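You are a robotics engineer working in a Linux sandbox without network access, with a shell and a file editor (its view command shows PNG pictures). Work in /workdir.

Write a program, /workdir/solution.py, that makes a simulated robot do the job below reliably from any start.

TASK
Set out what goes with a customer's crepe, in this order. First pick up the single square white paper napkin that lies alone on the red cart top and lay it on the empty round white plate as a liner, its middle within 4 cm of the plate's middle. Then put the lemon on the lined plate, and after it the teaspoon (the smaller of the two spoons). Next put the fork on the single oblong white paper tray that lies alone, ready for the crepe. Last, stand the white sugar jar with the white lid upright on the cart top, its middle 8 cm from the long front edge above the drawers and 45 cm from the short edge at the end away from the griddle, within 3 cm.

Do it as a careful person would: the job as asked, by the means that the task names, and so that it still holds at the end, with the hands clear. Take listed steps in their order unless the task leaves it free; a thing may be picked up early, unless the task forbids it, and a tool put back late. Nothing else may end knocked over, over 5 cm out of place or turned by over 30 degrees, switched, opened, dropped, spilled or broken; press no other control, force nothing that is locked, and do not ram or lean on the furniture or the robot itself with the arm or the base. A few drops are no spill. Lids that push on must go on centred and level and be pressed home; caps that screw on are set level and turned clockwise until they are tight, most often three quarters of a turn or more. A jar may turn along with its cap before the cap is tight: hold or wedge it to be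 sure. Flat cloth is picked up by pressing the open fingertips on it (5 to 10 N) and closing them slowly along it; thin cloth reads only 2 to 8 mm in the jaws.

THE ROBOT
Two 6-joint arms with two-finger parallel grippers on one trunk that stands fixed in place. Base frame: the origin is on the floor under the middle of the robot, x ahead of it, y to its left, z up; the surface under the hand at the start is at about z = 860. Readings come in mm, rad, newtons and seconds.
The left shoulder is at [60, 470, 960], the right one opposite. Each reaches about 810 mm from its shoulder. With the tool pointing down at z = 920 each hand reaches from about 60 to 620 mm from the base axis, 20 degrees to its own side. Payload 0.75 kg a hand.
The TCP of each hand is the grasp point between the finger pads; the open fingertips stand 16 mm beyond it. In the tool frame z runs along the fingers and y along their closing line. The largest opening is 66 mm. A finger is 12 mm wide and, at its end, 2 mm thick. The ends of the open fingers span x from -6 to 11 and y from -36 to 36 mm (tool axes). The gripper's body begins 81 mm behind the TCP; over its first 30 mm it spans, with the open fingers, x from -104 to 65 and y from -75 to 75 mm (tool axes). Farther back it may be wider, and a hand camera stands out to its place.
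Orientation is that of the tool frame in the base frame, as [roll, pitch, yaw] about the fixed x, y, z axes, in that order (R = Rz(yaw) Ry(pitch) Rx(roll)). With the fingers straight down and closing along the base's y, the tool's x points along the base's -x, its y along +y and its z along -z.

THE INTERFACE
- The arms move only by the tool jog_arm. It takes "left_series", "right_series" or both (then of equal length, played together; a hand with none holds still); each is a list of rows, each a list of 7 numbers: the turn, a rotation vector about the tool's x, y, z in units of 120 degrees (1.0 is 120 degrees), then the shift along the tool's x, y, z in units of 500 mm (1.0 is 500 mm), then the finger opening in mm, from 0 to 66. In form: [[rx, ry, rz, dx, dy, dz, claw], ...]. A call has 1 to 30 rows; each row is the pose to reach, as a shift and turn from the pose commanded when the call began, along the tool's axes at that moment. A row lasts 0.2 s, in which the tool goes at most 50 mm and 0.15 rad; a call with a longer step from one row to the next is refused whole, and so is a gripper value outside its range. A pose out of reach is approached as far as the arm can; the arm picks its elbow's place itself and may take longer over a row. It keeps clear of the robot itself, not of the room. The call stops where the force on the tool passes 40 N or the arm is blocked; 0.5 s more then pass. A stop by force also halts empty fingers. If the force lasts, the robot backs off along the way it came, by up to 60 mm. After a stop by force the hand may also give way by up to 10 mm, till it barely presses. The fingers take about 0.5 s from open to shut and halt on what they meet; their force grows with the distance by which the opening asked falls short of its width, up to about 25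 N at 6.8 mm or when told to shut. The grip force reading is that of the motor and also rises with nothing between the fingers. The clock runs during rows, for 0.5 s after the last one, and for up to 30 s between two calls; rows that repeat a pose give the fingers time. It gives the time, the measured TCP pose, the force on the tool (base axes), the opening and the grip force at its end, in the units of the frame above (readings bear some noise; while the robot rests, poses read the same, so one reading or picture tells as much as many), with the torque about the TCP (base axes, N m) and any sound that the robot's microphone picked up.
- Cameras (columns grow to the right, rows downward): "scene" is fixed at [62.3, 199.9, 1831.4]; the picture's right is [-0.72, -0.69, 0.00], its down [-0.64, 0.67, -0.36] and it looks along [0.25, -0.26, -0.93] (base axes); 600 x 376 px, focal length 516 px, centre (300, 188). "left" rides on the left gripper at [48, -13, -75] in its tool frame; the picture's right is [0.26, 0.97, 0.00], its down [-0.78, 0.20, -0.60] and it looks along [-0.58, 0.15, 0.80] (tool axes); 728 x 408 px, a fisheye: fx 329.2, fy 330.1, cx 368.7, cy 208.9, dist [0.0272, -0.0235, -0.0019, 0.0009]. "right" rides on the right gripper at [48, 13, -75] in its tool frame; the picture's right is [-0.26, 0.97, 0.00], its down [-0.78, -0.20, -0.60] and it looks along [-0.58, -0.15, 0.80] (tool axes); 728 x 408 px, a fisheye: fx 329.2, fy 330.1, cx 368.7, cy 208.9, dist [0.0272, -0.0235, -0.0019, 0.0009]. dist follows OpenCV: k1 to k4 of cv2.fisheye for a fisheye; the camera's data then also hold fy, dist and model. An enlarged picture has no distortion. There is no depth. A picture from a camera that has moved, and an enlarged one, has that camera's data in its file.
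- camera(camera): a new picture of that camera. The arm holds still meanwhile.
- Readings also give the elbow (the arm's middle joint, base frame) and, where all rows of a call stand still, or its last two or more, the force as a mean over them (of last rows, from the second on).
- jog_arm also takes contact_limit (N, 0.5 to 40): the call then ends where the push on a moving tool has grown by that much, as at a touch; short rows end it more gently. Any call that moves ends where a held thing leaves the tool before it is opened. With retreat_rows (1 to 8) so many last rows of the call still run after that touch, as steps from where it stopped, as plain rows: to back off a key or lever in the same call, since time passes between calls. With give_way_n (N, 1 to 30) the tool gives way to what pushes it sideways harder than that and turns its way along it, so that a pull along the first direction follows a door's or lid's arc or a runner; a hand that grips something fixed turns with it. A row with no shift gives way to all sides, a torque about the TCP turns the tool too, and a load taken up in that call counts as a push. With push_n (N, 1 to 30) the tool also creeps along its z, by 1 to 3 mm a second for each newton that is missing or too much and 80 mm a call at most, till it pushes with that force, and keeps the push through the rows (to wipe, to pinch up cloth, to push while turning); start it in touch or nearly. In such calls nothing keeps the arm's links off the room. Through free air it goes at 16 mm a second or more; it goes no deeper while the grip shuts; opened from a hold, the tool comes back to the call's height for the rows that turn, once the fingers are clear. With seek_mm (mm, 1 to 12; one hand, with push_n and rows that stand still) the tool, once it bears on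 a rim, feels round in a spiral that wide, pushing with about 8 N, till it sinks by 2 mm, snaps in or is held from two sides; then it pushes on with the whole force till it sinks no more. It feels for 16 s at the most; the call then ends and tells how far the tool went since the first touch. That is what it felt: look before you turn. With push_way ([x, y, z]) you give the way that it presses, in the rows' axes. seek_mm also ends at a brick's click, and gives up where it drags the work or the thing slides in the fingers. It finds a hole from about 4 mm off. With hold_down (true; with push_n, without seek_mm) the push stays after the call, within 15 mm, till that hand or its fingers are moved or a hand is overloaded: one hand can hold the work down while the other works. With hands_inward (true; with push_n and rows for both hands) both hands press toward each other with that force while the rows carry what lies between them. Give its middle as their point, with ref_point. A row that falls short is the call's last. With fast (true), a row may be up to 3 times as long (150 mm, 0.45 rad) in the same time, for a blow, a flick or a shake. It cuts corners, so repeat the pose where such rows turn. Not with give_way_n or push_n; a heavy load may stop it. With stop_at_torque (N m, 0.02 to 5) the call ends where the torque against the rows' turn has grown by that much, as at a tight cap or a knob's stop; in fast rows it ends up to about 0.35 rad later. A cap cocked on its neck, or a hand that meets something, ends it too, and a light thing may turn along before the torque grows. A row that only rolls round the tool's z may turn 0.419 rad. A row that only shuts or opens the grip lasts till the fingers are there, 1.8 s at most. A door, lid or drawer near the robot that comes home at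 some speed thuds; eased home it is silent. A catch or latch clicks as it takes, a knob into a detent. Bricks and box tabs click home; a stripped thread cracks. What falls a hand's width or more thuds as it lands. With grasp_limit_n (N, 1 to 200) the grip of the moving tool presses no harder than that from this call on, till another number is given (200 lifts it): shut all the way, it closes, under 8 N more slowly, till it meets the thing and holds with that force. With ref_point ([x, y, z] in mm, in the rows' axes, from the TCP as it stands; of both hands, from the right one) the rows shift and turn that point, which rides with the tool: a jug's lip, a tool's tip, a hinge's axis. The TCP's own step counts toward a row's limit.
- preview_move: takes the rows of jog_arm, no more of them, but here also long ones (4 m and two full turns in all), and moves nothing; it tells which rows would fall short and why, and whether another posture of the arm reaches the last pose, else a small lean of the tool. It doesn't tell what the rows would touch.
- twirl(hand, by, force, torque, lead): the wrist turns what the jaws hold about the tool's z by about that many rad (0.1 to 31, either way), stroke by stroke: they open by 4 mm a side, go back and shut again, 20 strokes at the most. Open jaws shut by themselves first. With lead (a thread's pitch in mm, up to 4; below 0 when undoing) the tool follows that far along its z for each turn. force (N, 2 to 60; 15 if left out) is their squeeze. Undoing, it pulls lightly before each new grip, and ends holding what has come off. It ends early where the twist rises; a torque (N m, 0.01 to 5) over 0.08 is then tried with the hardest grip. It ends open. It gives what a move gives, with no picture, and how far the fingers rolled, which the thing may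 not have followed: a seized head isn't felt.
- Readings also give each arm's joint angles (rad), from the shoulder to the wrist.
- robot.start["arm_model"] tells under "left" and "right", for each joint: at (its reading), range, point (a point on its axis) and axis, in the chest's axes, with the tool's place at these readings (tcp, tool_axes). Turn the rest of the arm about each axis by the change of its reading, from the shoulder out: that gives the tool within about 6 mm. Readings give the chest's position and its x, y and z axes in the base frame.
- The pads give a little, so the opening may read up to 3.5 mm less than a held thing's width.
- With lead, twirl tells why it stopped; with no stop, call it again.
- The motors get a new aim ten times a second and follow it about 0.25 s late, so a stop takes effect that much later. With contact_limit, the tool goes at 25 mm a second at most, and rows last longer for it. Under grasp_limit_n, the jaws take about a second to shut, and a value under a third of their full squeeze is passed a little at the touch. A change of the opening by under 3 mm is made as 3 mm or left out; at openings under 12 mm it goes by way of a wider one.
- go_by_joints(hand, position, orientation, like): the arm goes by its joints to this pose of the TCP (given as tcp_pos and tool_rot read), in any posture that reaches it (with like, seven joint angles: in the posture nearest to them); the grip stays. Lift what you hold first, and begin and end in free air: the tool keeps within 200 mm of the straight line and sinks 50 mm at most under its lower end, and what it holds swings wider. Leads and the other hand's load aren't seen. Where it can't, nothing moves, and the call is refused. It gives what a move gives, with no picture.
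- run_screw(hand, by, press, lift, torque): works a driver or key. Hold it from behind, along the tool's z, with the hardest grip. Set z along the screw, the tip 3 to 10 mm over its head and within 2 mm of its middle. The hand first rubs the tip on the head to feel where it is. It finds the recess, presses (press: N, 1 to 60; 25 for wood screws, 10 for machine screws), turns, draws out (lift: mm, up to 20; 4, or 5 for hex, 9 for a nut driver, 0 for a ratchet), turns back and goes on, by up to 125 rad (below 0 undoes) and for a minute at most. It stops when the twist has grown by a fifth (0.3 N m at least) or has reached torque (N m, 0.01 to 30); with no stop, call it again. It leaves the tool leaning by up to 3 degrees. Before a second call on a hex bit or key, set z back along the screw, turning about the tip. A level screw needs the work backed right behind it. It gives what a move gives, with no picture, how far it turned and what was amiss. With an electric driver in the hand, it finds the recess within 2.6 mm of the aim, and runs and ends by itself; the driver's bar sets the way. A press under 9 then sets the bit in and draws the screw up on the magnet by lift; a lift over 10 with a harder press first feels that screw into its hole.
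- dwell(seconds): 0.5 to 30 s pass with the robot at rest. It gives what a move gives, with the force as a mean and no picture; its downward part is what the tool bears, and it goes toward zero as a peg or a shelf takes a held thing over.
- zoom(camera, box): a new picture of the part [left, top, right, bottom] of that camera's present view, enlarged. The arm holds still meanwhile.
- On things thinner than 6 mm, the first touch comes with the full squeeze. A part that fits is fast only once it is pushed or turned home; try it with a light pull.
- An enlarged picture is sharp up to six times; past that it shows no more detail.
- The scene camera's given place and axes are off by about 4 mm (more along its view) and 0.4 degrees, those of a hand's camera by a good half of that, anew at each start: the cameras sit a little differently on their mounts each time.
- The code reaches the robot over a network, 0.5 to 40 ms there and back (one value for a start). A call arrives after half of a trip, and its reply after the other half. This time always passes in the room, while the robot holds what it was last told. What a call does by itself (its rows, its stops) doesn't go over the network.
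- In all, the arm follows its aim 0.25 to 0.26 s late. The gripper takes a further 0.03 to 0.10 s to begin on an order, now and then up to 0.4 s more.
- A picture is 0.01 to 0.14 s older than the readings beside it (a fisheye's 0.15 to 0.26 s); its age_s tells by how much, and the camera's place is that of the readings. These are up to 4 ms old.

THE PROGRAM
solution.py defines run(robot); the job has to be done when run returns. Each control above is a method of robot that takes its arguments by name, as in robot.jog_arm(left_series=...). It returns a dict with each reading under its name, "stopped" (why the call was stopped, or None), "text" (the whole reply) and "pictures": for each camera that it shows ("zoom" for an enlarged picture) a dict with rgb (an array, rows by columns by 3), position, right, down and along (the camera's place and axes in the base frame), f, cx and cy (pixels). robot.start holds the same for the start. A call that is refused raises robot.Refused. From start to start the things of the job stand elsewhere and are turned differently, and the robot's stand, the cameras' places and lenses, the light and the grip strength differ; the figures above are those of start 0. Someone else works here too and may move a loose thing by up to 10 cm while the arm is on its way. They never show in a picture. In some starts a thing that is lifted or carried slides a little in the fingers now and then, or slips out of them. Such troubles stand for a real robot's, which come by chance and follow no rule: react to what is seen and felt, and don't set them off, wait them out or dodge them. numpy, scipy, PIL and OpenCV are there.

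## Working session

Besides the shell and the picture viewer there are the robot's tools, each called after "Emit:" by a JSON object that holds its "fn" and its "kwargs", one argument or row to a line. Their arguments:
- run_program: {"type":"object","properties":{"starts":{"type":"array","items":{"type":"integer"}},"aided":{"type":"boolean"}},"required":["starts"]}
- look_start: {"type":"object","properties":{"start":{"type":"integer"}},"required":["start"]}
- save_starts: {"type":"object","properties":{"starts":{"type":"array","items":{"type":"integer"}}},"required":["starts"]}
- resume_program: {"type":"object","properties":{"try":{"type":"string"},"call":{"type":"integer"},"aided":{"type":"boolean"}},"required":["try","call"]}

Start 0 reads:
time: 0.0
left_tcp_pos: [316.1, 160.0, 1055.2]
left_tool_rot: [3.133, -0.007, 3.139]
left_force: [0.1, 0.1, 0.6]
left_ft_torque: [0.03, -0.02, -0.02]
left_gripper_width: 65.9
left_gripper_force: 0.0
left_joint angles: [0.881, 0.152, 0.0, 1.395, 0.0, 1.607, 0.878]
left_elbow: [127.2, 390.1, 1248.0]
right_tcp_pos: [285.3, -53.4, 1084.4]
right_tool_rot: [-3.129, -0.007, -3.14]
right_force: [0.8, -0.4, -0.5]
right_ft_torque: [0.01, -0.01, 0.01]
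right_gripper_width: 65.9
right_gripper_force: 0.0
right_joint angles: [1.075, 0.468, 0.0, 0.824, 0.0, 1.866, 1.072]
right_elbow: [149.0, -303.8, 1200.8]
chest position: [0.0, 0.2, 959.8]
chest axes: [[1.0, -0.0002, 0.0], [0.0002, 1.0, 0.0], [0.0, 0.0, 1.0]]
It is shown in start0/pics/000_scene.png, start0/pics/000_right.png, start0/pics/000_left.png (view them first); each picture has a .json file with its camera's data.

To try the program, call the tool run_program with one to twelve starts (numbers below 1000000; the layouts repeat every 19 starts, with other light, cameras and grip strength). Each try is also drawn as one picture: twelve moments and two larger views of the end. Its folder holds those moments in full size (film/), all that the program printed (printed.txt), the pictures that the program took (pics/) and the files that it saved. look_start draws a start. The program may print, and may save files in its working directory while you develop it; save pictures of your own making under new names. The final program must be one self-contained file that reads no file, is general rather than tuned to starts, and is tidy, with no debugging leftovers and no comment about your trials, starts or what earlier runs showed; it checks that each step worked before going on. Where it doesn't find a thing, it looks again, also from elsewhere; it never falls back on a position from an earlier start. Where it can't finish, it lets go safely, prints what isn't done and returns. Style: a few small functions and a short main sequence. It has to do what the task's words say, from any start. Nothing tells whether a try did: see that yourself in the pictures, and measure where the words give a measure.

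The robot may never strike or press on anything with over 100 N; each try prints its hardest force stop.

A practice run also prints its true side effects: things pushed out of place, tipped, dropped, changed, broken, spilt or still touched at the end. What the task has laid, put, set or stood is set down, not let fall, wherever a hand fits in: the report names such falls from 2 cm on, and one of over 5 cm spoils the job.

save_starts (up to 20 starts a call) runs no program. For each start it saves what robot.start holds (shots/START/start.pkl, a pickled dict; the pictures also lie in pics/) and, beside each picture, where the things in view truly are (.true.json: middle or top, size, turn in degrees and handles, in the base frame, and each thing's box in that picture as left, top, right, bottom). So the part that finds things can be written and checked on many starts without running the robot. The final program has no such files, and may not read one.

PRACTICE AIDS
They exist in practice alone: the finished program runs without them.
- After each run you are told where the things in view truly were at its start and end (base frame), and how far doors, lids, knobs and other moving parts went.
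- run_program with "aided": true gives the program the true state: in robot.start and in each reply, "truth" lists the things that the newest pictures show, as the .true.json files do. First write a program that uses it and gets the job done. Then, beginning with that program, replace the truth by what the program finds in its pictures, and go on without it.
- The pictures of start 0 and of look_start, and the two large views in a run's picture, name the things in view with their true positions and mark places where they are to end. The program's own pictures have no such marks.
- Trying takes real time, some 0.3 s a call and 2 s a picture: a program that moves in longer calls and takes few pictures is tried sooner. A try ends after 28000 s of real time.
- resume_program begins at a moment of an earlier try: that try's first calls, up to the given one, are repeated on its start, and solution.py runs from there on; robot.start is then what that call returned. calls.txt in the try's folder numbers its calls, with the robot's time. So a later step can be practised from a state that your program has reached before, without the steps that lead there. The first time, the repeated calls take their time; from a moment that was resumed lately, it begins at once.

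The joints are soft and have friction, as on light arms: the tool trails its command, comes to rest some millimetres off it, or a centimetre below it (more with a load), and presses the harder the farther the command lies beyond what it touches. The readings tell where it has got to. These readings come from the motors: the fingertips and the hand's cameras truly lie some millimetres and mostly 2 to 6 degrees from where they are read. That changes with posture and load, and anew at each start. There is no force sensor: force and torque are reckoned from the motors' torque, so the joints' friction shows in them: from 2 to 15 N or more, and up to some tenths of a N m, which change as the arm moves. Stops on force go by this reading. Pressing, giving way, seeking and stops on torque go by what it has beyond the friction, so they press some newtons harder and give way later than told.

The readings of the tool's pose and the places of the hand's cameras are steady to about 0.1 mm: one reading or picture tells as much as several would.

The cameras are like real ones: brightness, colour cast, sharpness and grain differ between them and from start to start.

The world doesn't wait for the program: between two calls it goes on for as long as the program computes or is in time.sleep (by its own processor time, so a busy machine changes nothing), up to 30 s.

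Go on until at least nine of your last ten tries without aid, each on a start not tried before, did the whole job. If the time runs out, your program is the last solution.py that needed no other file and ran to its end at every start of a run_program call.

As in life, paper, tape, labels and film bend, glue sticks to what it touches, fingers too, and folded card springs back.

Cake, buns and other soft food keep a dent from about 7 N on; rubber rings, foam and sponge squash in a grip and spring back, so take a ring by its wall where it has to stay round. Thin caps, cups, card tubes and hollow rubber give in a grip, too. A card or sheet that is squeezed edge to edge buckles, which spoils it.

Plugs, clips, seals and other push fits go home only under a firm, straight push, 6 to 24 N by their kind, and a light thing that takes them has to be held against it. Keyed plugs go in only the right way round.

```bash
cd /workdir; ls -laR . | head -50; cat start0/pics/*.json; nproc; free -g; python3 -c "import cv2, scipy, numpy; print(cv2.__version__, scipy.__version__, numpy.__version__)"; pip list 2>/dev/null
```

```text
.:
total 16
drwxr-xr-x  4 agent agent 4096 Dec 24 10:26 .
drwxr-xr-x 22 root  root  4096 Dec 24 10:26 ..
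drwxr-xr-x  2 agent agent 4096 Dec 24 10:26 pics
drwxr-xr-x  3 agent agent 4096 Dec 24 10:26 start0

./pics:
total 8
drwxr-xr-x 2 agent agent 4096 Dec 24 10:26 .
drwxr-xr-x 4 agent agent 4096 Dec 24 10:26 ..

./start0:
total 12
drwxr-xr-x 3 agent agent 4096 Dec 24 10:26 .
drwxr-xr-x 4 agent agent 4096 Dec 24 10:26 ..
drwxr-xr-x 2 agent agent 4096 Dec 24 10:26 pics

./start0/pics:
total 1136
drwxr-xr-x 2 agent agent   4096 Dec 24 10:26 .
drwxr-xr-x 3 agent agent   4096 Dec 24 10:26 ..
-rw-r--r-- 1 agent agent    272 Jan  1  1970 000_left.json
-rw-r--r-- 1 agent agent 413284 Jan  1  1970 000_left.png
-rw-r--r-- 1 agent agent    274 Jan  1  1970 000_right.json
-rw-r--r-- 1 agent agent 393707 Jan  1  1970 000_right.png
-rw-r--r-- 1 agent agent    194 Jan  1  1970 000_scene.json
-rw-r--r-- 1 agent agent 330453 Jan  1  1970 000_scene.png
{"position": [269.1, 146.9, 1130.4], "right": [-0.2531, 0.9674, 0.0114], "down": [0.7798, 0.197, 0.5943], "along": [0.5727, 0.1593, -0.8042], "f": 329.2, "cx": 368.7, "cy": 208.9, "fy": 330.1, "dist": [0.0272, -0.0235, -0.0019, 0.0009], "model": "fisheye", "age_s": 0.213}{"position": [238.0, -40.0, 1159.4], "right": [0.2545, 0.967, -0.0135], "down": [0.7798, -0.1969, 0.5942], "along": [0.5719, -0.1617, -0.8042], "f": 329.2, "cx": 368.7, "cy": 208.9, "fy": 330.1, "dist": [0.0272, -0.0235, -0.0019, 0.0009], "model": "fisheye", "age_s": 0.183}{"position": [62.3, 199.9, 1831.4], "right": [-0.7243, -0.6895, 0.0], "down": [-0.6422, 0.6746, -0.364], "along": [0.251, -0.2636, -0.9314], "f": 516.5, "cx": 300.0, "cy": 188.0, "age_s": 0.103}2
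               total        used        free      shared  buff/cache   available
Mem:               3           0           3           0           0           3
Swap:              0           0           0
4.12.0 1.16.1 2.3.5
```

View /workdir/start0/pics/000_scene.png

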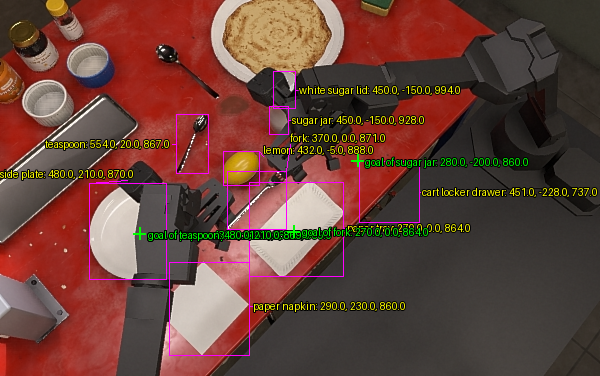

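View /workdir/start0/pics/000_right.png

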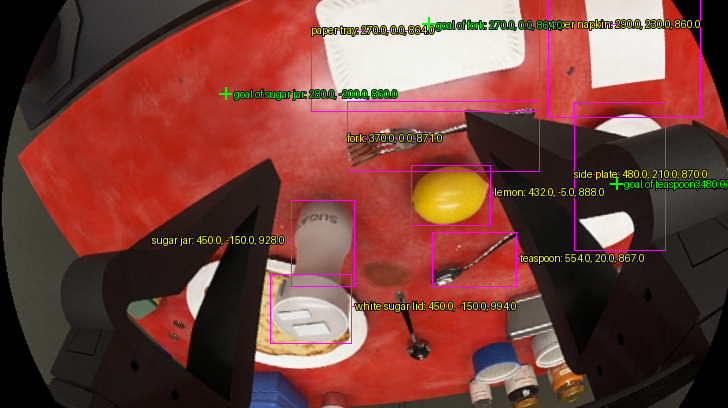

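View /workdir/start0/pics/000_left.png

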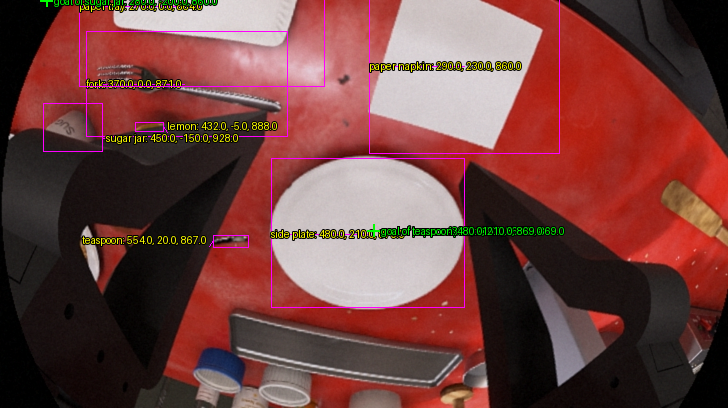

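Emit:
{"fn": "save_starts", "kwargs": {
  "starts": [0,1,2,3,4,5,6,7,8,9,10,11,12,13,14,15,16,17,18,19]
}}

```text
shots/0: start.pkl, pics/000_scene.true.json, pics/000_right.true.json, pics/000_left.true.json
shots/1: start.pkl, pics/000_scene.true.json, pics/000_right.true.json, pics/000_left.true.json
shots/2: start.pkl, pics/000_scene.true.json, pics/000_right.true.json, pics/000_left.true.json
shots/3: start.pkl, pics/000_scene.true.json, pics/000_right.true.json, pics/000_left.true.json
shots/4: start.pkl, pics/000_scene.true.json, pics/000_right.true.json, pics/000_left.true.json
shots/5: start.pkl, pics/000_scene.true.json, pics/000_right.true.json, pics/000_left.true.json
shots/6: start.pkl, pics/000_scene.true.json, pics/000_right.true.json, pics/000_left.true.json
shots/7: start.pkl, pics/000_scene.true.json, pics/000_right.true.json, pics/000_left.true.json
shots/8: start.pkl, pics/000_scene.true.json, pics/000_right.true.json, pics/000_left.true.json
shots/9: start.pkl, pics/000_scene.true.json, pics/000_right.true.json, pics/000_left.true.json
shots/10: start.pkl, pics/000_scene.true.json, pics/000_right.true.json, pics/000_left.true.json
shots/11: start.pkl, pics/000_scene.true.json, pics/000_right.true.json, pics/000_left.true.json
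shots/12: start.pkl, pics/000_scene.true.json, pics/000_right.true.json, pics/000_left.true.json
shots/13: start.pkl, pics/000_scene.true.json, pics/000_right.true.json, pics/000_left.true.json
shots/14: start.pkl, pics/000_scene.true.json, pics/000_right.true.json, pics/000_left.true.json
shots/15: start.pkl, pics/000_scene.true.json, pics/000_right.true.json, pics/000_left.true.json
shots/16: start.pkl, pics/000_scene.true.json, pics/000_right.true.json, pics/000_left.true.json
shots/17: start.pkl, pics/000_scene.true.json, pics/000_right.true.json, pics/000_left.true.json
shots/18: start.pkl, pics/000_scene.true.json, pics/000_right.true.json, pics/000_left.true.json
shots/19: start.pkl, pics/000_scene.true.json, pics/000_right.true.json, pics/000_left.true.json
```

```bash
cd /workdir; ls shots/0 shots/0/pics; cat shots/0/pics/000_scene.true.json; echo; python3 -c "
import pickle
d=pickle.load(open('shots/0/start.pkl','rb'))
for k,v in d.items():
    if k=='pictures':
        for c,p in v.items(): print(c,{kk:(vv if kk!='rgb' else vv.shape) for kk,vv in p.items()})
    else: print(k,repr(v))
"
```

```text
shots/0:
pics
start.pkl

shots/0/pics:
000_left.json
000_left.png
000_left.true.json
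000_right.json
000_right.png
000_right.true.json
000_scene.json
000_scene.png
000_scene.true.json
{"time_s": 0.0, "things": [{"name": "paper napkin", "centre": [290.0, 230.0, 860.0], "corners": [[353.0, 172.0, 860.0], [348.0, 293.0, 860.0], [227.0, 288.0, 860.0], [232.0, 167.0, 860.0]], "top_z": 860.0, "own_corners": [[227.0, 288.0, 860.0], [232.0, 167.0, 860.0], [353.0, 172.0, 860.0], [348.0, 293.0, 860.0]], "lies_open": 1.0, "box": [169, 262, 249, 355]}, {"name": "side plate", "centre": [480.0, 210.0, 870.0], "size": [200.0, 197.0, 20.0], "yaw": -90.0, "tilt": 0, "foot_top_z": [860.0, 880.0], "box": [89, 183, 166, 279]}, {"name": "lemon", "centre": [432.0, -5.0, 888.0], "size": [84.0, 58.0, 57.0], "yaw": -95.0, "tilt": 0, "foot_top_z": [860.0, 917.0], "box": [223, 151, 259, 185]}, {"name": "teaspoon", "centre": [554.0, 20.0, 867.0], "size": [140.0, 29.0, 14.0], "yaw": -67.0, "tilt": 0, "foot_top_z": [860.0, 874.0], "handles": [[546.0, 38.0, 867.0]], "box": [176, 114, 208, 173]}, {"name": "fork", "centre": [370.0, 0.0, 871.0], "size": [195.0, 25.0, 22.0], "yaw": -90.0, "tilt": 0, "foot_top_z": [860.0, 882.0], "handles": [[370.0, 27.0, 867.0]], "box": [227, 171, 286, 229]}, {"name": "paper tray", "centre": [270.0, 0.0, 864.0], "size": [100.0, 180.0, 8.0], "yaw": 0.0, "tilt": 0, "foot_top_z": [860.0, 868.0], "box": [249, 182, 343, 276]}, {"name": "sugar jar", "centre": [450.0, -150.0, 928.0], "size": [64.0, 64.0, 135.0], "yaw": -90.0, "tilt": 0, "foot_top_z": [860.0, 995.0], "box": [269, 106, 288, 134]}, {"name": "cart front strip", "top": [320.0, 490.0, 860.0], "size": [2200.0, 240.0], "yaw": -90.0}, {"name": "white sugar lid", "centre": [450.0, -150.0, 994.0], "size": [67.0, 67.0, 31.0], "yaw": -90.0, "tilt": 0, "foot_top_z": [979.0, 1010.0], "box": [273, 71, 295, 108]},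 {"name": "cart locker drawer", "centre": [451.0, -228.0, 737.0], "handles": [[207.0, -228.0, 756.0]], "moves": "slides", "axis": [-1.0, 0.0, 0.0], "now": 0.0, "shut_open": [0.0, 475.0], "box": [359, 161, 419, 222]}]}
stopped None
text 'time: 0.0\nleft_tcp_pos: [316.1, 160.0, 1055.2]\nleft_tool_rot: [3.133, -0.007, 3.139]\nleft_force: [0.1, 0.1, 0.6]\nleft_ft_torque: [0.03, -0.02, -0.02]\nleft_gripper_width: 65.9\nleft_gripper_force: 0.0\nleft_joint angles: [0.881, 0.152, 0.0, 1.395, 0.0, 1.607, 0.878]\nleft_elbow: [127.2, 390.1, 1248.0]\nright_tcp_pos: [285.3, -53.4, 1084.4]\nright_tool_rot: [-3.129, -0.007, -3.14]\nright_force: [0.8, -0.4, -0.5]\nright_ft_torque: [0.01, -0.01, 0.01]\nright_gripper_width: 65.9\nright_gripper_force: 0.0\nright_joint angles: [1.075, 0.468, 0.0, 0.824, 0.0, 1.866, 1.072]\nright_elbow: [149.0, -303.8, 1200.8]\nchest position: [0.0, 0.2, 959.8]\nchest axes: [[1.0, -0.0002, 0.0], [0.0002, 1.0, 0.0], [0.0, 0.0, 1.0]]'
time 0.0
left_tcp_pos [316.1, 160.0, 1055.2]
left_tool_rot [3.133, -0.007, 3.139]
left_force [0.1, 0.1, 0.6]
left_ft_torque [0.03, -0.02, -0.02]
left_gripper_width 65.9
left_gripper_force 0.0
left_joint angles [0.881, 0.152, 0.0, 1.395, 0.0, 1.607, 0.878]
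left_elbow [127.2, 390.1, 1248.0]
right_tcp_pos [285.3, -53.4, 1084.4]
right_tool_rot [-3.129, -0.007, -3.14]
right_force [0.8, -0.4, -0.5]
right_ft_torque [0.01, -0.01, 0.01]
right_gripper_width 65.9
right_gripper_force 0.0
right_joint angles [1.075, 0.468, 0.0, 0.824, 0.0, 1.866, 1.072]
right_elbow [149.0, -303.8, 1200.8]
chest position [0.0, 0.2, 959.8]
chest axes [[1.0, -0.0002, 0.0], [0.0002, 1.0, 0.0], [0.0, 0.0, 1.0]]
scene {'position': array([  62.3,  199.9, 1831.4]), 'right': array([-0.7243, -0.6895,  0.    ]), 'down': array([-0.6422,  0.6746, -0.364 ]), 'along': array([ 0.251 , -0.2636, -0.9314]), 'f': 516.5, 'cx': 300.0, 'cy': 188.0, 'age_s': 0.103, 'rgb': (376, 600, 3)}
right {'position': array([ 238. ,  -40. , 1159.4]), 'right': array([ 0.2545,  0.967 , -0.0135]), 'down': array([ 0.7798, -0.1969,  0.5942]), 'along': array([ 0.5719, -0.1617, -0.8042]), 'f': 329.2, 'cx': 368.7, 'cy': 208.9, 'fy': 330.1, 'dist': array([ 0.0272, -0.0235, -0.0019,  0.0009]), 'model': 'fisheye', 'age_s': 0.183, 'rgb': (408, 728, 3)}
left {'position': array([ 269.1,  146.9, 1130.4]), 'right': array([-0.2531,  0.9674,  0.0114]), 'down': array([0.7798, 0.197 , 0.5943]), 'along': array([ 0.5727,  0.1593, -0.8042]), 'f': 329.2, 'cx': 368.7, 'cy': 208.9, 'fy': 330.1, 'dist': array([ 0.0272, -0.0235, -0.0019,  0.0009]), 'model': 'fisheye', 'age_s': 0.213, 'rgb': (408, 728, 3)}
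arm_model {'left': {'at': [0.88069, 0.15219, 0.0, 1.39382, -0.00052, 1.60762, 0.87773], 'range': [[-3.05433, 3.05433], [-1.81514, 1.22173], [0.0, 0.0], [0.03491, 3.10669], [-3.05433, 3.05433], [-1.8326, 2.19911], [-3.05433, 3.05433]], 'point': [[60.0, 470.0, -48.0], [60.0, 470.0, 0.0], [60.0, 470.0, 0.0], [126.4, 389.5, 287.5], [253.7, 235.4, 292.5], [317.4, 158.3, 295.0], [316.6, 159.3, 190.2]], 'axis': [[0.0, 0.0, -1.0], [0.7711, 0.6367, 0.0], [0.0, 0.0, 0.0], [0.7711, 0.6367, 0.0], [-0.6365, 0.7709, -0.0248], [0.7711, 0.6367, 0.0005], [0.0073, -0.0096, 0.9999]], 'slides': [False, False, False, False, False, False, False], 'tcp': [316.0, 160.2, 95.2], 'tool_axes': [[-1.0, 0.0021, 0.0065], [0.0022, 1.0, 0.0096], [-0.0065, 0.0096, -0.9999]]}, 'right': {'at': [1.0753, 0.46688, 0.0, 0.8238, 0.00052, 1.86558, 1.07216], 'range': [[-3.05433, 3.05433], [-1.81514, 1.22173], [0.0, 0.0], [0.03491, 3.10669], [-3.05433, 3.05433], [-1.8326, 2.19911], [-3.05433, 3.05433]], 'point': [[60.0, -470.0, -48.1], [60.0, -470.0, 0.0], [60.0, -470.0, 0.0], [149.5, -304.4, 241.1], [240.9, -135.3, 296.4], [286.6, -50.8, 324.0], [285.8, -52.1, 219.3]], 'axis': [[0.0, 0.0, 1.0], [-0.8797, 0.4755, 0.0], [0.0, 0.0, 0.0], [-0.8797, 0.4755, 0.0], [0.457, 0.8454, 0.2764], [-0.8798, 0.4754, 0.0005], [-0.0074, -0.0127, -0.9999]], 'slides': [False, False, False, False, False, False, False], 'tcp': [285.2, -53.3, 124.3], 'tool_axes': [[-1.0, -0.0023, 0.0066], [-0.0024, 0.9999, -0.0127], [-0.0066, -0.0127, -0.9999]]}}
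```

```bash
cd /workdir; mkdir -p tmp; cat > tmp/sum.py <<'E'
import json,pickle,numpy as np
from PIL import Image
for s in range(20):
    T={}
    for c in ['scene','left','right']:
        for t in json.load(open(f'shots/{s}/pics/000_{c}.true.json'))['things']:
            T.setdefault(t['name'],t)
    d=pickle.load(open(f'shots/{s}/start.pkl','rb'))
    print('---',s,d['left_tcp_pos'],d['right_tcp_pos'],d['pictures']['scene']['position'],d['pictures']['scene']['f'])
    for n,t in T.items():
        print('   ',n,t.get('centre',t.get('top')),t.get('size'),t.get('yaw'),t.get('foot_top_z'),t.get('handles',''), t.get('corners',''))
ims=[Image.open(f'shots/{s}/pics/000_scene.png') for s in range(20)]
for k in range(0,20,6):
    M=Image.new('RGB',(1200,376*3))
    for i,im in enumerate(ims[k:k+6]): M.paste(im,((i%2)*600,(i//2)*376))
    M.save(f'tmp/m{k}.png')
E
python3 tmp/sum.py
```

```text
--- 0 [316.1, 160.0, 1055.2] [285.3, -53.4, 1084.4] [  62.3  199.9 1831.4] 516.5
    paper napkin [290.0, 230.0, 860.0] None None None  [[353.0, 172.0, 860.0], [348.0, 293.0, 860.0], [227.0, 288.0, 860.0], [232.0, 167.0, 860.0]]
    side plate [480.0, 210.0, 870.0] [200.0, 197.0, 20.0] -90.0 [860.0, 880.0]  
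    lemon [432.0, -5.0, 888.0] [84.0, 58.0, 57.0] -95.0 [860.0, 917.0]  
    teaspoon [554.0, 20.0, 867.0] [140.0, 29.0, 14.0] -67.0 [860.0, 874.0] [[546.0, 38.0, 867.0]] 
    fork [370.0, 0.0, 871.0] [195.0, 25.0, 22.0] -90.0 [860.0, 882.0] [[370.0, 27.0, 867.0]] 
    paper tray [270.0, 0.0, 864.0] [100.0, 180.0, 8.0] 0.0 [860.0, 868.0]  
    sugar jar [450.0, -150.0, 928.0] [64.0, 64.0, 135.0] -90.0 [860.0, 995.0]  
    cart front strip [320.0, 490.0, 860.0] [2200.0, 240.0] -90.0 None  
    white sugar lid [450.0, -150.0, 994.0] [67.0, 67.0, 31.0] -90.0 [979.0, 1010.0]  
    cart locker drawer [451.0, -228.0, 737.0] None None None [[207.0, -228.0, 756.0]] 
--- 1 [417.3, 292.3, 1056.0] [287.2, -40.6, 1053.6] [ 449.4  118.2 1904.6] 379.5
    paper napkin [290.0, 280.0, 860.0] None None None  [[353.0, 222.0, 860.0], [348.0, 343.0, 860.0], [227.0, 338.0, 860.0], [232.0, 217.0, 860.0]]
    side plate [480.0, 260.0, 870.0] [200.0, 197.0, 20.0] -90.0 [860.0, 880.0]  
    lemon [448.0, 78.0, 888.0] [84.0, 58.0, 57.0] 45.0 [860.0, 917.0]  
    teaspoon [584.0, 43.0, 867.0] [140.0, 29.0, 14.0] 164.0 [860.0, 874.0] [[603.0, 38.0, 867.0]] 
    fork [370.0, 50.0, 871.0] [195.0, 25.0, 22.0] -90.0 [860.0, 882.0] [[370.0, 77.0, 867.0]] 
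    paper tray [270.0, 50.0, 864.0] [100.0, 180.0, 8.0] 0.0 [860.0, 868.0]  
    sugar jar [450.0, -100.0, 928.0] [64.0, 64.0, 135.0] -90.0 [860.0, 995.0]  
    cart front strip [320.0, 540.0, 860.0] [2200.0, 240.0] -90.0 None  
    white sugar lid [450.0, -100.0, 994.0] [67.0, 67.0, 31.0] -90.0 [979.0, 1010.0]  
    steel ladle tray [715.0, 297.0, 868.0] [360.0, 120.0, 16.0] -89.0 [860.0, 876.0]  
    oil dish [680.0, 540.0, 875.0] [104.0, 101.0, 31.0] -90.0 [860.0, 891.0]  
    crepe [620.0, -250.0, 866.0] None None None  [[707.0, -337.0, 866.0], [695.0, -149.0, 866.0], [528.0, -170.0, 866.0], [533.0, -337.0, 866.0]]
    crepe platter [620.0, -250.0, 869.0] [300.0, 300.0, 17.0] -90.0 [860.0, 877.0]  
--- 2 [353.0, 317.4, 1085.8] [283.0, -64.9, 1087.9] [ 540.6  -42.4 1865.4] 443.0
    paper napkin [290.0, 280.0, 860.0] None None None  [[353.0, 222.0, 860.0], [348.0, 343.0, 860.0], [227.0, 338.0, 860.0], [232.0, 217.0, 860.0]]
    side plate [480.0, 260.0, 870.0] [200.0, 197.0, 20.0] -90.0 [860.0, 880.0]  
    lemon [439.0, 98.0, 888.0] [84.0, 58.0, 57.0] -102.0 [860.0, 917.0]  
    teaspoon [558.0, 70.0, 867.0] [140.0, 29.0, 14.0] 138.0 [860.0, 874.0] [[573.0, 57.0, 867.0]] 
    fork [370.0, 50.0, 871.0] [195.0, 25.0, 22.0] -90.0 [860.0, 882.0] [[370.0, 77.0, 867.0]] 
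    paper tray [270.0, 50.0, 864.0] [100.0, 180.0, 8.0] 0.0 [860.0, 868.0]  
    sugar jar [450.0, -100.0, 928.0] [64.0, 64.0, 135.0] -90.0 [860.0, 995.0]  
    cart front strip [320.0, 540.0, 860.0] [2200.0, 240.0] -90.0 None  
    white sugar lid [450.0, -100.0, 994.0] [67.0, 67.0, 31.0] -90.0 [979.0, 1010.0]  
    crepe griddle plug [510.0, 543.0, 978.0] [36.0, 40.0, 43.0] -180.0 [958.0, 998.0]  
    steel ladle tray [715.0, 297.0, 868.0] [360.0, 120.0, 16.0] -89.0 [860.0, 876.0]  
    oil dish [680.0, 540.0, 875.0] [104.0, 101.0, 31.0] -90.0 [860.0, 891.0]  
--- 3 [359.1, 314.0, 1056.2] [396.0, -471.2, 1036.7] [ 434.9  -76.1 1939.9] 516.5
    paper napkin [290.0, 330.0, 860.0] None None None  [[353.0, 272.0, 860.0], [348.0, 393.0, 860.0], [227.0, 388.0, 860.0], [232.0, 267.0, 860.0]]
    side plate [480.0, 310.0, 870.0] [200.0, 197.0, 20.0] -90.0 [860.0, 880.0]  
    lemon [442.0, 84.0, 888.0] [84.0, 58.0, 57.0] 93.0 [860.0, 917.0]  
    teaspoon [601.0, 92.0, 867.0] [140.0, 29.0, 14.0] -10.0 [860.0, 874.0] [[582.0, 95.0, 867.0]] 
    fork [370.0, 100.0, 871.0] [195.0, 25.0, 22.0] -90.0 [860.0, 882.0] [[370.0, 127.0, 867.0]] 
    paper tray [270.0, 100.0, 864.0] [100.0, 180.0, 8.0] 0.0 [860.0, 868.0]  
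    sugar jar [450.0, -50.0, 928.0] [64.0, 64.0, 135.0] -90.0 [860.0, 995.0]  
    cart front strip [320.0, 590.0, 860.0] [2200.0, 240.0] -90.0 None  
    sponge [520.0, -440.0, 876.0] None None None  [[563.0, -472.0, 863.0], [533.0, -388.0, 863.0], [477.0, -408.0, 877.0], [507.0, -492.0, 889.0]]
    coin [620.0, -420.0, 861.0] [24.0, 24.0, 2.0] -10.0 [860.0, 862.0]  
    crepe griddle plug [510.0, 593.0, 978.0] [36.0, 40.0, 43.0] -180.0 [958.0, 998.0]  
    white sugar lid [450.0, -50.0, 994.0] [67.0, 67.0, 31.0] -90.0 [979.0, 1010.0]  
    crepe [620.0, -200.0, 866.0] None None None  [[707.0, -287.0, 866.0], [695.0, -99.0, 866.0], [528.0, -120.0, 866.0], [533.0, -287.0, 866.0]]
    crepe platter [620.0, -200.0, 869.0] [300.0, 300.0, 17.0] -90.0 [860.0, 877.0]  
--- 4 [331.0, 322.6, 1082.3] [289.9, -3.0, 1052.9] [ 561.2   26.3 1851.2] 451.8
    paper napkin [290.0, 330.0, 860.0] None None None  [[353.0, 272.0, 860.0], [348.0, 393.0, 860.0], [228.0, 388.0, 860.0], [232.0, 267.0, 860.0]]
    side plate [480.0, 310.0, 870.0] [200.0, 197.0, 20.0] -90.0 [860.0, 880.0]  
    lemon [440.0, 50.0, 888.0] [84.0, 58.0, 57.0] -85.0 [860.0, 917.0]  
    teaspoon [538.0, 70.0, 867.0] [140.0, 29.0, 14.0] -117.0 [860.0, 874.0] [[547.0, 87.0, 867.0]] 
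    fork [370.0, 100.0, 871.0] [195.0, 25.0, 22.0] -90.0 [860.0, 882.0] [[370.0, 127.0, 867.0]] 
    paper tray [270.0, 100.0, 864.0] [100.0, 180.0, 8.0] 0.0 [860.0, 868.0]  
    sugar jar [450.0, -50.0, 928.0] [64.0, 64.0, 135.0] -90.0 [860.0, 995.0]  
    cart front strip [320.0, 590.0, 860.0] [2200.0, 240.0] -90.0 None  
    white sugar lid [450.0, -50.0, 994.0] [67.0, 67.0, 31.0] -90.0 [979.0, 1010.0]  
    crepe griddle plug [510.0, 593.0, 978.0] [36.0, 40.0, 43.0] 180.0 [958.0, 998.0]  
    crepe [620.0, -200.0, 866.0] None None None  [[707.0, -287.0, 866.0], [695.0, -99.0, 866.0], [528.0, -121.0, 866.0], [533.0, -287.0, 866.0]]
    crepe platter [620.0, -200.0, 869.0] [300.0, 300.0, 17.0] -90.0 [860.0, 877.0]  
    steel ladle tray [715.0, 347.0, 868.0] [360.0, 120.0, 16.0] -89.0 [860.0, 876.0]  
--- 5 [359.3, 215.0, 1055.4] [279.1, -78.5, 1054.3] [ 646.6   66.8 1852.2] 383.9
    paper napkin [290.0, 230.0, 860.0] None None None  [[353.0, 172.0, 860.0], [348.0, 293.0, 860.0], [227.0, 288.0, 860.0], [232.0, 167.0, 860.0]]
    side plate [480.0, 210.0, 870.0] [200.0, 197.0, 20.0] -90.0 [860.0, 880.0]  
    lemon [439.0, 15.0, 888.0] [84.0, 58.0, 57.0] 179.0 [860.0, 917.0]  
    teaspoon [593.0, -36.0, 867.0] [140.0, 29.0, 14.0] 3.0 [860.0, 874.0] [[574.0, -37.0, 867.0]] 
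    fork [370.0, 0.0, 871.0] [195.0, 25.0, 22.0] -90.0 [860.0, 882.0] [[370.0, 27.0, 867.0]] 
    paper tray [270.0, 0.0, 864.0] [100.0, 180.0, 8.0] 0.0 [860.0, 868.0]  
    sugar jar [450.0, -150.0, 928.0] [64.0, 64.0, 135.0] -90.0 [860.0, 995.0]  
    cart front strip [320.0, 490.0, 860.0] [2200.0, 240.0] -90.0 None  
    white sugar lid [450.0, -150.0, 994.0] [67.0, 67.0, 31.0] -90.0 [979.0, 1010.0]  
    crepe griddle plug [510.0, 493.0, 978.0] [36.0, 40.0, 43.0] 180.0 [958.0, 998.0]  
    steel ladle tray [715.0, 247.0, 868.0] [360.0, 120.0, 16.0] -89.0 [860.0, 876.0]  
    crepe [620.0, -300.0, 866.0] None None None  [[707.0, -387.0, 866.0], [695.0, -199.0, 866.0], [528.0, -221.0, 866.0], [533.0, -387.0, 866.0]]
    crepe platter [620.0, -300.0, 869.0] [300.0, 300.0, 17.0] -90.0 [860.0, 877.0]  
--- 6 [286.0, 342.3, 1172.6] [288.7, -27.7, 1053.3] [ 460.9  -13.3 1898.6] 445.5
    paper napkin [290.0, 330.0, 860.0] None None None  [[353.0, 272.0, 860.0], [348.0, 393.0, 860.0], [228.0, 388.0, 860.0], [232.0, 267.0, 860.0]]
    side plate [480.0, 310.0, 870.0] [200.0, 197.0, 20.0] -90.0 [860.0, 880.0]  
    lemon [438.0, 139.0, 888.0] [84.0, 58.0, 57.0] 66.0 [860.0, 917.0]  
    teaspoon [575.0, 92.0, 867.0] [140.0, 29.0, 14.0] 13.0 [860.0, 874.0] [[556.0, 87.0, 867.0]] 
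    fork [370.0, 100.0, 871.0] [195.0, 25.0, 22.0] -90.0 [860.0, 882.0] [[370.0, 127.0, 867.0]] 
    paper tray [270.0, 100.0, 864.0] [100.0, 180.0, 8.0] 0.0 [860.0, 868.0]  
    sugar jar [450.0, -50.0, 928.0] [64.0, 64.0, 135.0] -90.0 [860.0, 995.0]  
    cart front strip [320.0, 590.0, 860.0] [2200.0, 240.0] -90.0 None  
    white sugar lid [450.0, -50.0, 994.0] [67.0, 67.0, 31.0] -90.0 [979.0, 1010.0]  
    crepe [620.0, -200.0, 866.0] None None None  [[707.0, -287.0, 866.0], [695.0, -99.0, 866.0], [528.0, -121.0, 866.0], [533.0, -287.0, 866.0]]
    crepe platter [620.0, -200.0, 869.0] [300.0, 300.0, 17.0] -90.0 [860.0, 877.0]  
--- 7 [280.7, 217.2, 1146.5] [284.9, -56.4, 1093.9] [ 596.5  -70.8 1820.5] 453.9
    paper napkin [290.0, 280.0, 860.0] None None None  [[353.0, 222.0, 860.0], [348.0, 343.0, 860.0], [227.0, 338.0, 860.0], [232.0, 217.0, 860.0]]
    side plate [480.0, 260.0, 870.0] [200.0, 197.0, 20.0] -90.0 [860.0, 880.0]  
    lemon [450.0, 50.0, 888.0] [84.0, 58.0, 57.0] -90.0 [860.0, 917.0]  
    teaspoon [552.0, 34.0, 867.0] [140.0, 29.0, 14.0] -83.0 [860.0, 874.0] [[550.0, 53.0, 867.0]] 
    fork [370.0, 50.0, 871.0] [195.0, 25.0, 22.0] -90.0 [860.0, 882.0] [[370.0, 77.0, 867.0]] 
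    paper tray [270.0, 50.0, 864.0] [100.0, 180.0, 8.0] 0.0 [860.0, 868.0]  
    sugar jar [450.0, -100.0, 928.0] [64.0, 64.0, 135.0] -90.0 [860.0, 995.0]  
    cart front strip [320.0, 540.0, 860.0] [2200.0, 240.0] -90.0 None  
    white sugar lid [450.0, -100.0, 994.0] [67.0, 67.0, 31.0] -90.0 [979.0, 1010.0]  
    crepe griddle plug [510.0, 543.0, 978.0] [36.0, 40.0, 43.0] 180.0 [958.0, 998.0]  
    crepe [620.0, -250.0, 866.0] None None None  [[707.0, -337.0, 866.0], [695.0, -149.0, 866.0], [528.0, -171.0, 866.0], [533.0, -337.0, 866.0]]
    crepe platter [620.0, -250.0, 869.0] [300.0, 300.0, 17.0] -90.0 [860.0, 877.0]  
--- 8 [309.6, 367.5, 1096.5] [290.0, 0.6, 1052.7] [ 516.4  -54.6 1923. ] 382.9
    paper napkin [290.0, 330.0, 860.0] None None None  [[353.0, 272.0, 860.0], [348.0, 393.0, 860.0], [227.0, 388.0, 860.0], [232.0, 267.0, 860.0]]
    side plate [480.0, 310.0, 870.0] [200.0, 197.0, 20.0] -90.0 [860.0, 880.0]  
    lemon [437.0, 50.0, 888.0] [84.0, 58.0, 57.0] 2.0 [860.0, 917.0]  
    teaspoon [670.0, 107.0, 867.0] [140.0, 29.0, 14.0] -177.0 [860.0, 874.0] [[689.0, 108.0, 867.0]] 
    fork [370.0, 100.0, 871.0] [195.0, 25.0, 22.0] -90.0 [860.0, 882.0] [[370.0, 127.0, 867.0]] 
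    paper tray [270.0, 100.0, 864.0] [100.0, 180.0, 8.0] 0.0 [860.0, 868.0]  
    sugar jar [450.0, -50.0, 928.0] [64.0, 64.0, 135.0] -90.0 [860.0, 995.0]  
    cart front strip [320.0, 590.0, 860.0] [2200.0, 240.0] -90.0 None  
    white sugar lid [450.0, -50.0, 994.0] [67.0, 67.0, 31.0] -90.0 [979.0, 1010.0]  
    crepe griddle plug [510.0, 593.0, 978.0] [36.0, 40.0, 43.0] -180.0 [958.0, 998.0]  
    crepe [620.0, -200.0, 866.0] None None None  [[707.0, -287.0, 866.0], [695.0, -99.0, 866.0], [528.0, -120.0, 866.0], [533.0, -287.0, 866.0]]
    crepe platter [620.0, -200.0, 869.0] [300.0, 300.0, 17.0] -90.0 [860.0, 877.0]  
--- 9 [309.1, 281.7, 1147.0] [287.0, -34.9, 1053.8] [ 592.   183.9 1879.9] 386.6
    paper napkin [290.0, 280.0, 860.0] None None None  [[353.0, 222.0, 860.0], [348.0, 343.0, 860.0], [227.0, 338.0, 860.0], [232.0, 217.0, 860.0]]
    side plate [480.0, 260.0, 870.0] [200.0, 197.0, 20.0] -90.0 [860.0, 880.0]  
    lemon [444.0, 10.0, 888.0] [84.0, 58.0, 57.0] 102.0 [860.0, 917.0]  
    teaspoon [607.0, 32.0, 867.0] [140.0, 29.0, 14.0] 9.0 [860.0, 874.0] [[588.0, 29.0, 867.0]] 
    fork [370.0, 50.0, 871.0] [195.0, 25.0, 22.0] -90.0 [860.0, 882.0] [[370.0, 77.0, 867.0]] 
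    paper tray [270.0, 50.0, 864.0] [100.0, 180.0, 8.0] 0.0 [860.0, 868.0]  
    sugar jar [450.0, -100.0, 928.0] [64.0, 64.0, 135.0] -90.0 [860.0, 995.0]  
    cart front strip [320.0, 540.0, 860.0] [2200.0, 240.0] -90.0 None  
    white sugar lid [450.0, -100.0, 994.0] [67.0, 67.0, 31.0] -90.0 [979.0, 1010.0]  
    crepe [620.0, -250.0, 866.0] None None None  [[707.0, -337.0, 866.0], [695.0, -149.0, 866.0], [528.0, -170.0, 866.0], [533.0, -337.0, 866.0]]
    crepe platter [620.0, -250.0, 869.0] [300.0, 300.0, 17.0] -90.0 [860.0, 877.0]  
--- 10 [300.6, 187.8, 1118.2] [273.0, -97.4, 1101.0] [ 559.   -63.  1878.8] 395.2
    paper napkin [290.0, 230.0, 860.0] None None None  [[353.0, 172.0, 860.0], [348.0, 293.0, 860.0], [227.0, 288.0, 860.0], [232.0, 167.0, 860.0]]
    side plate [480.0, 210.0, 870.0] [200.0, 197.0, 20.0] -90.0 [860.0, 880.0]  
    lemon [443.0, -58.0, 888.0] [84.0, 58.0, 57.0] 165.0 [860.0, 917.0]  
    teaspoon [608.0, -5.0, 867.0] [140.0, 29.0, 14.0] -30.0 [860.0, 874.0] [[591.0, 4.0, 867.0]] 
    fork [370.0, 0.0, 871.0] [195.0, 25.0, 22.0] -90.0 [860.0, 882.0] [[370.0, 27.0, 867.0]] 
    paper tray [270.0, 0.0, 864.0] [100.0, 180.0, 8.0] 0.0 [860.0, 868.0]  
    sugar jar [450.0, -150.0, 928.0] [64.0, 64.0, 135.0] -90.0 [860.0, 995.0]  
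    cart front strip [320.0, 490.0, 860.0] [2200.0, 240.0] -90.0 None  
    white sugar lid [450.0, -150.0, 994.0] [67.0, 67.0, 31.0] -90.0 [979.0, 1010.0]  
    crepe griddle plug [510.0, 493.0, 978.0] [36.0, 40.0, 43.0] 180.0 [958.0, 998.0]  
--- 11 [273.6, 226.1, 1144.2] [289.9, -17.6, 1053.5] [ 518.4   44.  1867.2] 422.4
    paper napkin [290.0, 280.0, 860.0] None None None  [[353.0, 222.0, 860.0], [348.0, 343.0, 860.0], [227.0, 338.0, 860.0], [232.0, 217.0, 860.0]]
    side plate [480.0, 260.0, 870.0] [200.0, 197.0, 20.0] -90.0 [860.0, 880.0]  
    lemon [441.0, 38.0, 888.0] [84.0, 58.0, 57.0] -115.0 [860.0, 917.0]  
    teaspoon [553.0, 77.0, 867.0] [140.0, 29.0, 14.0] 117.0 [860.0, 874.0] [[562.0, 60.0, 867.0]] 
    fork [370.0, 50.0, 871.0] [195.0, 25.0, 22.0] -90.0 [860.0, 882.0] [[370.0, 77.0, 867.0]] 
    paper tray [270.0, 50.0, 864.0] [100.0, 180.0, 8.0] 0.0 [860.0, 868.0]  
    sugar jar [450.0, -100.0, 928.0] [64.0, 64.0, 135.0] -90.0 [860.0, 995.0]  
    cart front strip [320.0, 540.0, 860.0] [2200.0, 240.0] -90.0 None  
    white sugar lid [450.0, -100.0, 994.0] [67.0, 67.0, 31.0] -90.0 [979.0, 1010.0]  
    crepe griddle plug [510.0, 543.0, 978.0] [36.0, 40.0, 43.0] -180.0 [958.0, 998.0]  
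    crepe [620.0, -250.0, 866.0] None None None  [[707.0, -337.0, 866.0], [695.0, -149.0, 866.0], [528.0, -170.0, 866.0], [533.0, -337.0, 866.0]]
    crepe platter [620.0, -250.0, 869.0] [300.0, 300.0, 17.0] -90.0 [860.0, 877.0]  
--- 12 [322.0, 267.6, 1111.5] [282.1, -66.1, 1077.3] [ 670.5   56.6 1831.6] 410.0
    paper napkin [290.0, 280.0, 860.0] None None None  [[353.0, 222.0, 860.0], [348.0, 343.0, 860.0], [227.0, 338.0, 860.0], [232.0, 217.0, 860.0]]
    side plate [480.0, 260.0, 870.0] [200.0, 197.0, 20.0] -90.0 [860.0, 880.0]  
    lemon [439.0, 86.0, 888.0] [84.0, 58.0, 57.0] 4.0 [860.0, 917.0]  
    teaspoon [560.0, 88.0, 867.0] [140.0, 29.0, 14.0] -37.0 [860.0, 874.0] [[544.0, 99.0, 867.0]] 
    fork [370.0, 50.0, 871.0] [195.0, 25.0, 22.0] -90.0 [860.0, 882.0] [[370.0, 77.0, 867.0]] 
    paper tray [270.0, 50.0, 864.0] [100.0, 180.0, 8.0] 0.0 [860.0, 868.0]  
    sugar jar [450.0, -100.0, 928.0] [64.0, 64.0, 135.0] -90.0 [860.0, 995.0]  
    cart front strip [320.0, 540.0, 860.0] [2200.0, 240.0] -90.0 None  
    white sugar lid [450.0, -100.0, 994.0] [67.0, 67.0, 31.0] -90.0 [979.0, 1010.0]  
    crepe griddle plug [510.0, 543.0, 978.0] [36.0, 40.0, 43.0] 180.0 [958.0, 998.0]  
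    crepe [620.0, -250.0, 866.0] None None None  [[707.0, -337.0, 866.0], [695.0, -149.0, 866.0], [528.0, -171.0, 866.0], [533.0, -337.0, 866.0]]
    crepe platter [620.0, -250.0, 869.0] [300.0, 300.0, 17.0] -90.0 [860.0, 877.0]  
--- 13 [306.2, 285.6, 1136.5] [287.7, -37.6, 1053.8] [ 303.7   -5.4 1890.6] 455.1
    paper napkin [290.0, 280.0, 860.0] None None None  [[353.0, 222.0, 860.0], [348.0, 343.0, 860.0], [227.0, 338.0, 860.0], [232.0, 217.0, 860.0]]
    side plate [480.0, 260.0, 870.0] [200.0, 197.0, 20.0] -90.0 [860.0, 880.0]  
    lemon [434.0, 4.0, 888.0] [84.0, 58.0, 57.0] 79.0 [860.0, 917.0]  
    teaspoon [565.0, 77.0, 867.0] [140.0, 29.0, 14.0] 112.0 [860.0, 874.0] [[572.0, 59.0, 867.0]] 
    fork [370.0, 50.0, 871.0] [195.0, 25.0, 22.0] -90.0 [860.0, 882.0] [[370.0, 77.0, 867.0]] 
    paper tray [270.0, 50.0, 864.0] [100.0, 180.0, 8.0] 0.0 [860.0, 868.0]  
    sugar jar [450.0, -100.0, 928.0] [64.0, 64.0, 135.0] -90.0 [860.0, 995.0]  
    cart front strip [320.0, 540.0, 860.0] [2200.0, 240.0] -90.0 None  
    white sugar lid [450.0, -100.0, 994.0] [67.0, 67.0, 31.0] -90.0 [979.0, 1010.0]  
    crepe griddle plug [510.0, 543.0, 978.0] [36.0, 40.0, 43.0] 180.0 [958.0, 998.0]  
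    crepe [620.0, -250.0, 866.0] None None None  [[707.0, -337.0, 866.0], [695.0, -149.0, 866.0], [528.0, -171.0, 866.0], [533.0, -337.0, 866.0]]
    crepe platter [620.0, -250.0, 869.0] [300.0, 300.0, 17.0] -90.0 [860.0, 877.0]  
--- 14 [313.0, 278.6, 1159.3] [290.0, -3.1, 1053.3] [ 534.2   62.2 1883.1] 448.3
    paper napkin [340.0, 330.0, 860.0] None None None  [[403.0, 272.0, 860.0], [398.0, 392.0, 860.0], [278.0, 388.0, 860.0], [282.0, 267.0, 860.0]]
    side plate [530.0, 310.0, 870.0] [200.0, 197.0, 20.0] -90.0 [860.0, 880.0]  
    lemon [489.0, 60.0, 888.0] [84.0, 58.0, 57.0] 177.0 [860.0, 917.0]  
    teaspoon [586.0, 137.0, 867.0] [140.0, 29.0, 14.0] 15.0 [860.0, 874.0] [[567.0, 132.0, 867.0]] 
    fork [420.0, 100.0, 871.0] [195.0, 25.0, 22.0] -90.0 [860.0, 882.0] [[420.0, 127.0, 867.0]] 
    paper tray [320.0, 100.0, 864.0] [100.0, 180.0, 8.0] 0.0 [860.0, 868.0]  
    sugar jar [500.0, -50.0, 928.0] [64.0, 64.0, 135.0] -90.0 [860.0, 995.0]  
    cart front strip [370.0, 590.0, 860.0] [2200.0, 240.0] -90.0 None  
    white sugar lid [500.0, -50.0, 994.0] [67.0, 67.0, 31.0] -90.0 [979.0, 1010.0]  
    crepe griddle plug [560.0, 593.0, 978.0] [36.0, 40.0, 43.0] 180.0 [958.0, 998.0]  
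--- 15 [296.0, 195.4, 1097.5] [277.9, -83.6, 1054.8] [ 658.4  -69.4 1824.4] 410.2
    paper napkin [290.0, 230.0, 860.0] None None None  [[353.0, 172.0, 860.0], [348.0, 293.0, 860.0], [227.0, 288.0, 860.0], [232.0, 167.0, 860.0]]
    side plate [480.0, 210.0, 870.0] [200.0, 197.0, 20.0] -90.0 [860.0, 880.0]  
    lemon [448.0, -37.0, 888.0] [84.0, 58.0, 57.0] -176.0 [860.0, 917.0]  
    teaspoon [575.0, 7.0, 867.0] [140.0, 29.0, 14.0] -42.0 [860.0, 874.0] [[561.0, 20.0, 867.0]] 
    fork [370.0, 0.0, 871.0] [195.0, 25.0, 22.0] -90.0 [860.0, 882.0] [[370.0, 27.0, 867.0]] 
    paper tray [270.0, 0.0, 864.0] [100.0, 180.0, 8.0] 0.0 [860.0, 868.0]  
    sugar jar [450.0, -150.0, 928.0] [64.0, 64.0, 135.0] -90.0 [860.0, 995.0]  
    cart front strip [320.0, 490.0, 860.0] [2200.0, 240.0] -90.0 None  
    white sugar lid [450.0, -150.0, 994.0] [67.0, 67.0, 31.0] -90.0 [979.0, 1010.0]  
    crepe griddle plug [510.0, 493.0, 978.0] [36.0, 40.0, 43.0] 180.0 [958.0, 998.0]  
    crepe [620.0, -300.0, 866.0] None None None  [[707.0, -387.0, 866.0], [695.0, -199.0, 866.0], [528.0, -221.0, 866.0], [533.0, -387.0, 866.0]]
    crepe platter [620.0, -300.0, 869.0] [300.0, 300.0, 17.0] -90.0 [860.0, 877.0]  
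--- 16 [340.0, 244.4, 1106.2] [289.4, -21.1, 1053.3] [ 636.4   10.1 1901.6] 374.5
    paper napkin [290.0, 280.0, 860.0] None None None  [[353.0, 222.0, 860.0], [348.0, 343.0, 860.0], [227.0, 338.0, 860.0], [232.0, 217.0, 860.0]]
    side plate [480.0, 260.0, 870.0] [200.0, 197.0, 20.0] -90.0 [860.0, 880.0]  
    lemon [447.0, 47.0, 888.0] [84.0, 58.0, 57.0] 132.0 [860.0, 917.0]  
    teaspoon [664.0, 69.0, 867.0] [140.0, 29.0, 14.0] -3.0 [860.0, 874.0] [[645.0, 70.0, 867.0]] 
    fork [370.0, 50.0, 871.0] [195.0, 25.0, 22.0] -90.0 [860.0, 882.0] [[370.0, 77.0, 867.0]] 
    paper tray [270.0, 50.0, 864.0] [100.0, 180.0, 8.0] 0.0 [860.0, 868.0]  
    sugar jar [450.0, -100.0, 928.0] [64.0, 64.0, 135.0] -90.0 [860.0, 995.0]  
    cart front strip [320.0, 540.0, 860.0] [2200.0, 240.0] -90.0 None  
    white sugar lid [450.0, -100.0, 994.0] [67.0, 67.0, 31.0] -90.0 [979.0, 1010.0]  
    crepe griddle plug [510.0, 543.0, 978.0] [36.0, 40.0, 43.0] 180.0 [958.0, 998.0]  
    steel ladle tray [715.0, 297.0, 868.0] [360.0, 120.0, 16.0] -89.0 [860.0, 876.0]  
    crepe [620.0, -250.0, 866.0] None None None  [[707.0, -337.0, 866.0], [695.0, -149.0, 866.0], [528.0, -171.0, 866.0], [533.0, -337.0, 866.0]]
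    crepe platter [620.0, -250.0, 869.0] [300.0, 300.0, 17.0] -90.0 [860.0, 877.0]  
--- 17 [293.0, 298.6, 1159.1] [290.5, -0.2, 1052.8] [ 670.6  276.  1864.4] 388.1
    paper napkin [340.0, 330.0, 860.0] None None None  [[403.0, 272.0, 860.0], [398.0, 392.0, 860.0], [278.0, 388.0, 860.0], [282.0, 267.0, 860.0]]
    side plate [530.0, 310.0, 870.0] [200.0, 197.0, 20.0] -90.0 [860.0, 880.0]  
    lemon [500.0, 85.0, 888.0] [84.0, 58.0, 57.0] 159.0 [860.0, 917.0]  
    teaspoon [649.0, 110.0, 867.0] [140.0, 29.0, 14.0] 176.0 [860.0, 874.0] [[668.0, 109.0, 867.0]] 
    fork [420.0, 100.0, 871.0] [195.0, 25.0, 22.0] -90.0 [860.0, 882.0] [[420.0, 127.0, 867.0]] 
    paper tray [320.0, 100.0, 864.0] [100.0, 180.0, 8.0] 0.0 [860.0, 868.0]  
    sugar jar [500.0, -50.0, 928.0] [64.0, 64.0, 135.0] -90.0 [860.0, 995.0]  
    cart front strip [370.0, 590.0, 860.0] [2200.0, 240.0] -90.0 None  
    white sugar lid [500.0, -50.0, 994.0] [67.0, 67.0, 31.0] -90.0 [979.0, 1010.0]  
--- 18 [312.1, 279.2, 1155.2] [289.9, -11.3, 1052.9] [ 612.6  101.6 1877.1] 398.9
    paper napkin [290.0, 330.0, 860.0] None None None  [[353.0, 272.0, 860.0], [348.0, 393.0, 860.0], [227.0, 388.0, 860.0], [232.0, 267.0, 860.0]]
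    side plate [480.0, 310.0, 870.0] [200.0, 197.0, 20.0] -90.0 [860.0, 880.0]  
    lemon [448.0, 133.0, 888.0] [84.0, 58.0, 57.0] 39.0 [860.0, 917.0]  
    teaspoon [584.0, 73.0, 867.0] [140.0, 29.0, 14.0] 170.0 [860.0, 874.0] [[603.0, 70.0, 867.0]] 
    fork [370.0, 100.0, 871.0] [195.0, 25.0, 22.0] -90.0 [860.0, 882.0] [[370.0, 127.0, 867.0]] 
    paper tray [270.0, 100.0, 864.0] [100.0, 180.0, 8.0] 0.0 [860.0, 868.0]  
    sugar jar [450.0, -50.0, 928.0] [64.0, 64.0, 135.0] -90.0 [860.0, 995.0]  
    cart front strip [320.0, 590.0, 860.0] [2200.0, 240.0] -90.0 None  
    white sugar lid [450.0, -50.0, 994.0] [67.0, 67.0, 31.0] -90.0 [979.0, 1010.0]  
    crepe griddle plug [510.0, 593.0, 978.0] [36.0, 40.0, 43.0] -180.0 [958.0, 998.0]  
    crepe [620.0, -200.0, 866.0] None None None  [[707.0, -287.0, 866.0], [695.0, -99.0, 866.0], [528.0, -120.0, 866.0], [533.0, -287.0, 866.0]]
    crepe platter [620.0, -200.0, 869.0] [300.0, 300.0, 17.0] -90.0 [860.0, 877.0]  
--- 19 [288.1, 206.5, 1131.9] [283.4, -60.5, 1054.1] [ 538.5   77.6 1850.9] 393.7
    paper napkin [290.0, 230.0, 860.0] None None None  [[353.0, 172.0, 860.0], [348.0, 293.0, 860.0], [227.0, 288.0, 860.0], [232.0, 167.0, 860.0]]
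    side plate [480.0, 210.0, 870.0] [200.0, 197.0, 20.0] -90.0 [860.0, 880.0]  
    lemon [432.0, -5.0, 888.0] [84.0, 58.0, 57.0] -95.0 [860.0, 917.0]  
    teaspoon [554.0, 20.0, 867.0] [140.0, 29.0, 14.0] -67.0 [860.0, 874.0] [[546.0, 38.0, 867.0]] 
    fork [370.0, 0.0, 871.0] [195.0, 25.0, 22.0] -90.0 [860.0, 882.0] [[370.0, 27.0, 867.0]] 
    paper tray [270.0, 0.0, 864.0] [100.0, 180.0, 8.0] 0.0 [860.0, 868.0]  
    sugar jar [450.0, -150.0, 928.0] [64.0, 64.0, 135.0] -90.0 [860.0, 995.0]  
    cart front strip [320.0, 490.0, 860.0] [2200.0, 240.0] -90.0 None  
    white sugar lid [450.0, -150.0, 994.0] [67.0, 67.0, 31.0] -90.0 [979.0, 1010.0]  
    crepe griddle plug [510.0, 493.0, 978.0] [36.0, 40.0, 43.0] -180.0 [958.0, 998.0]  
```

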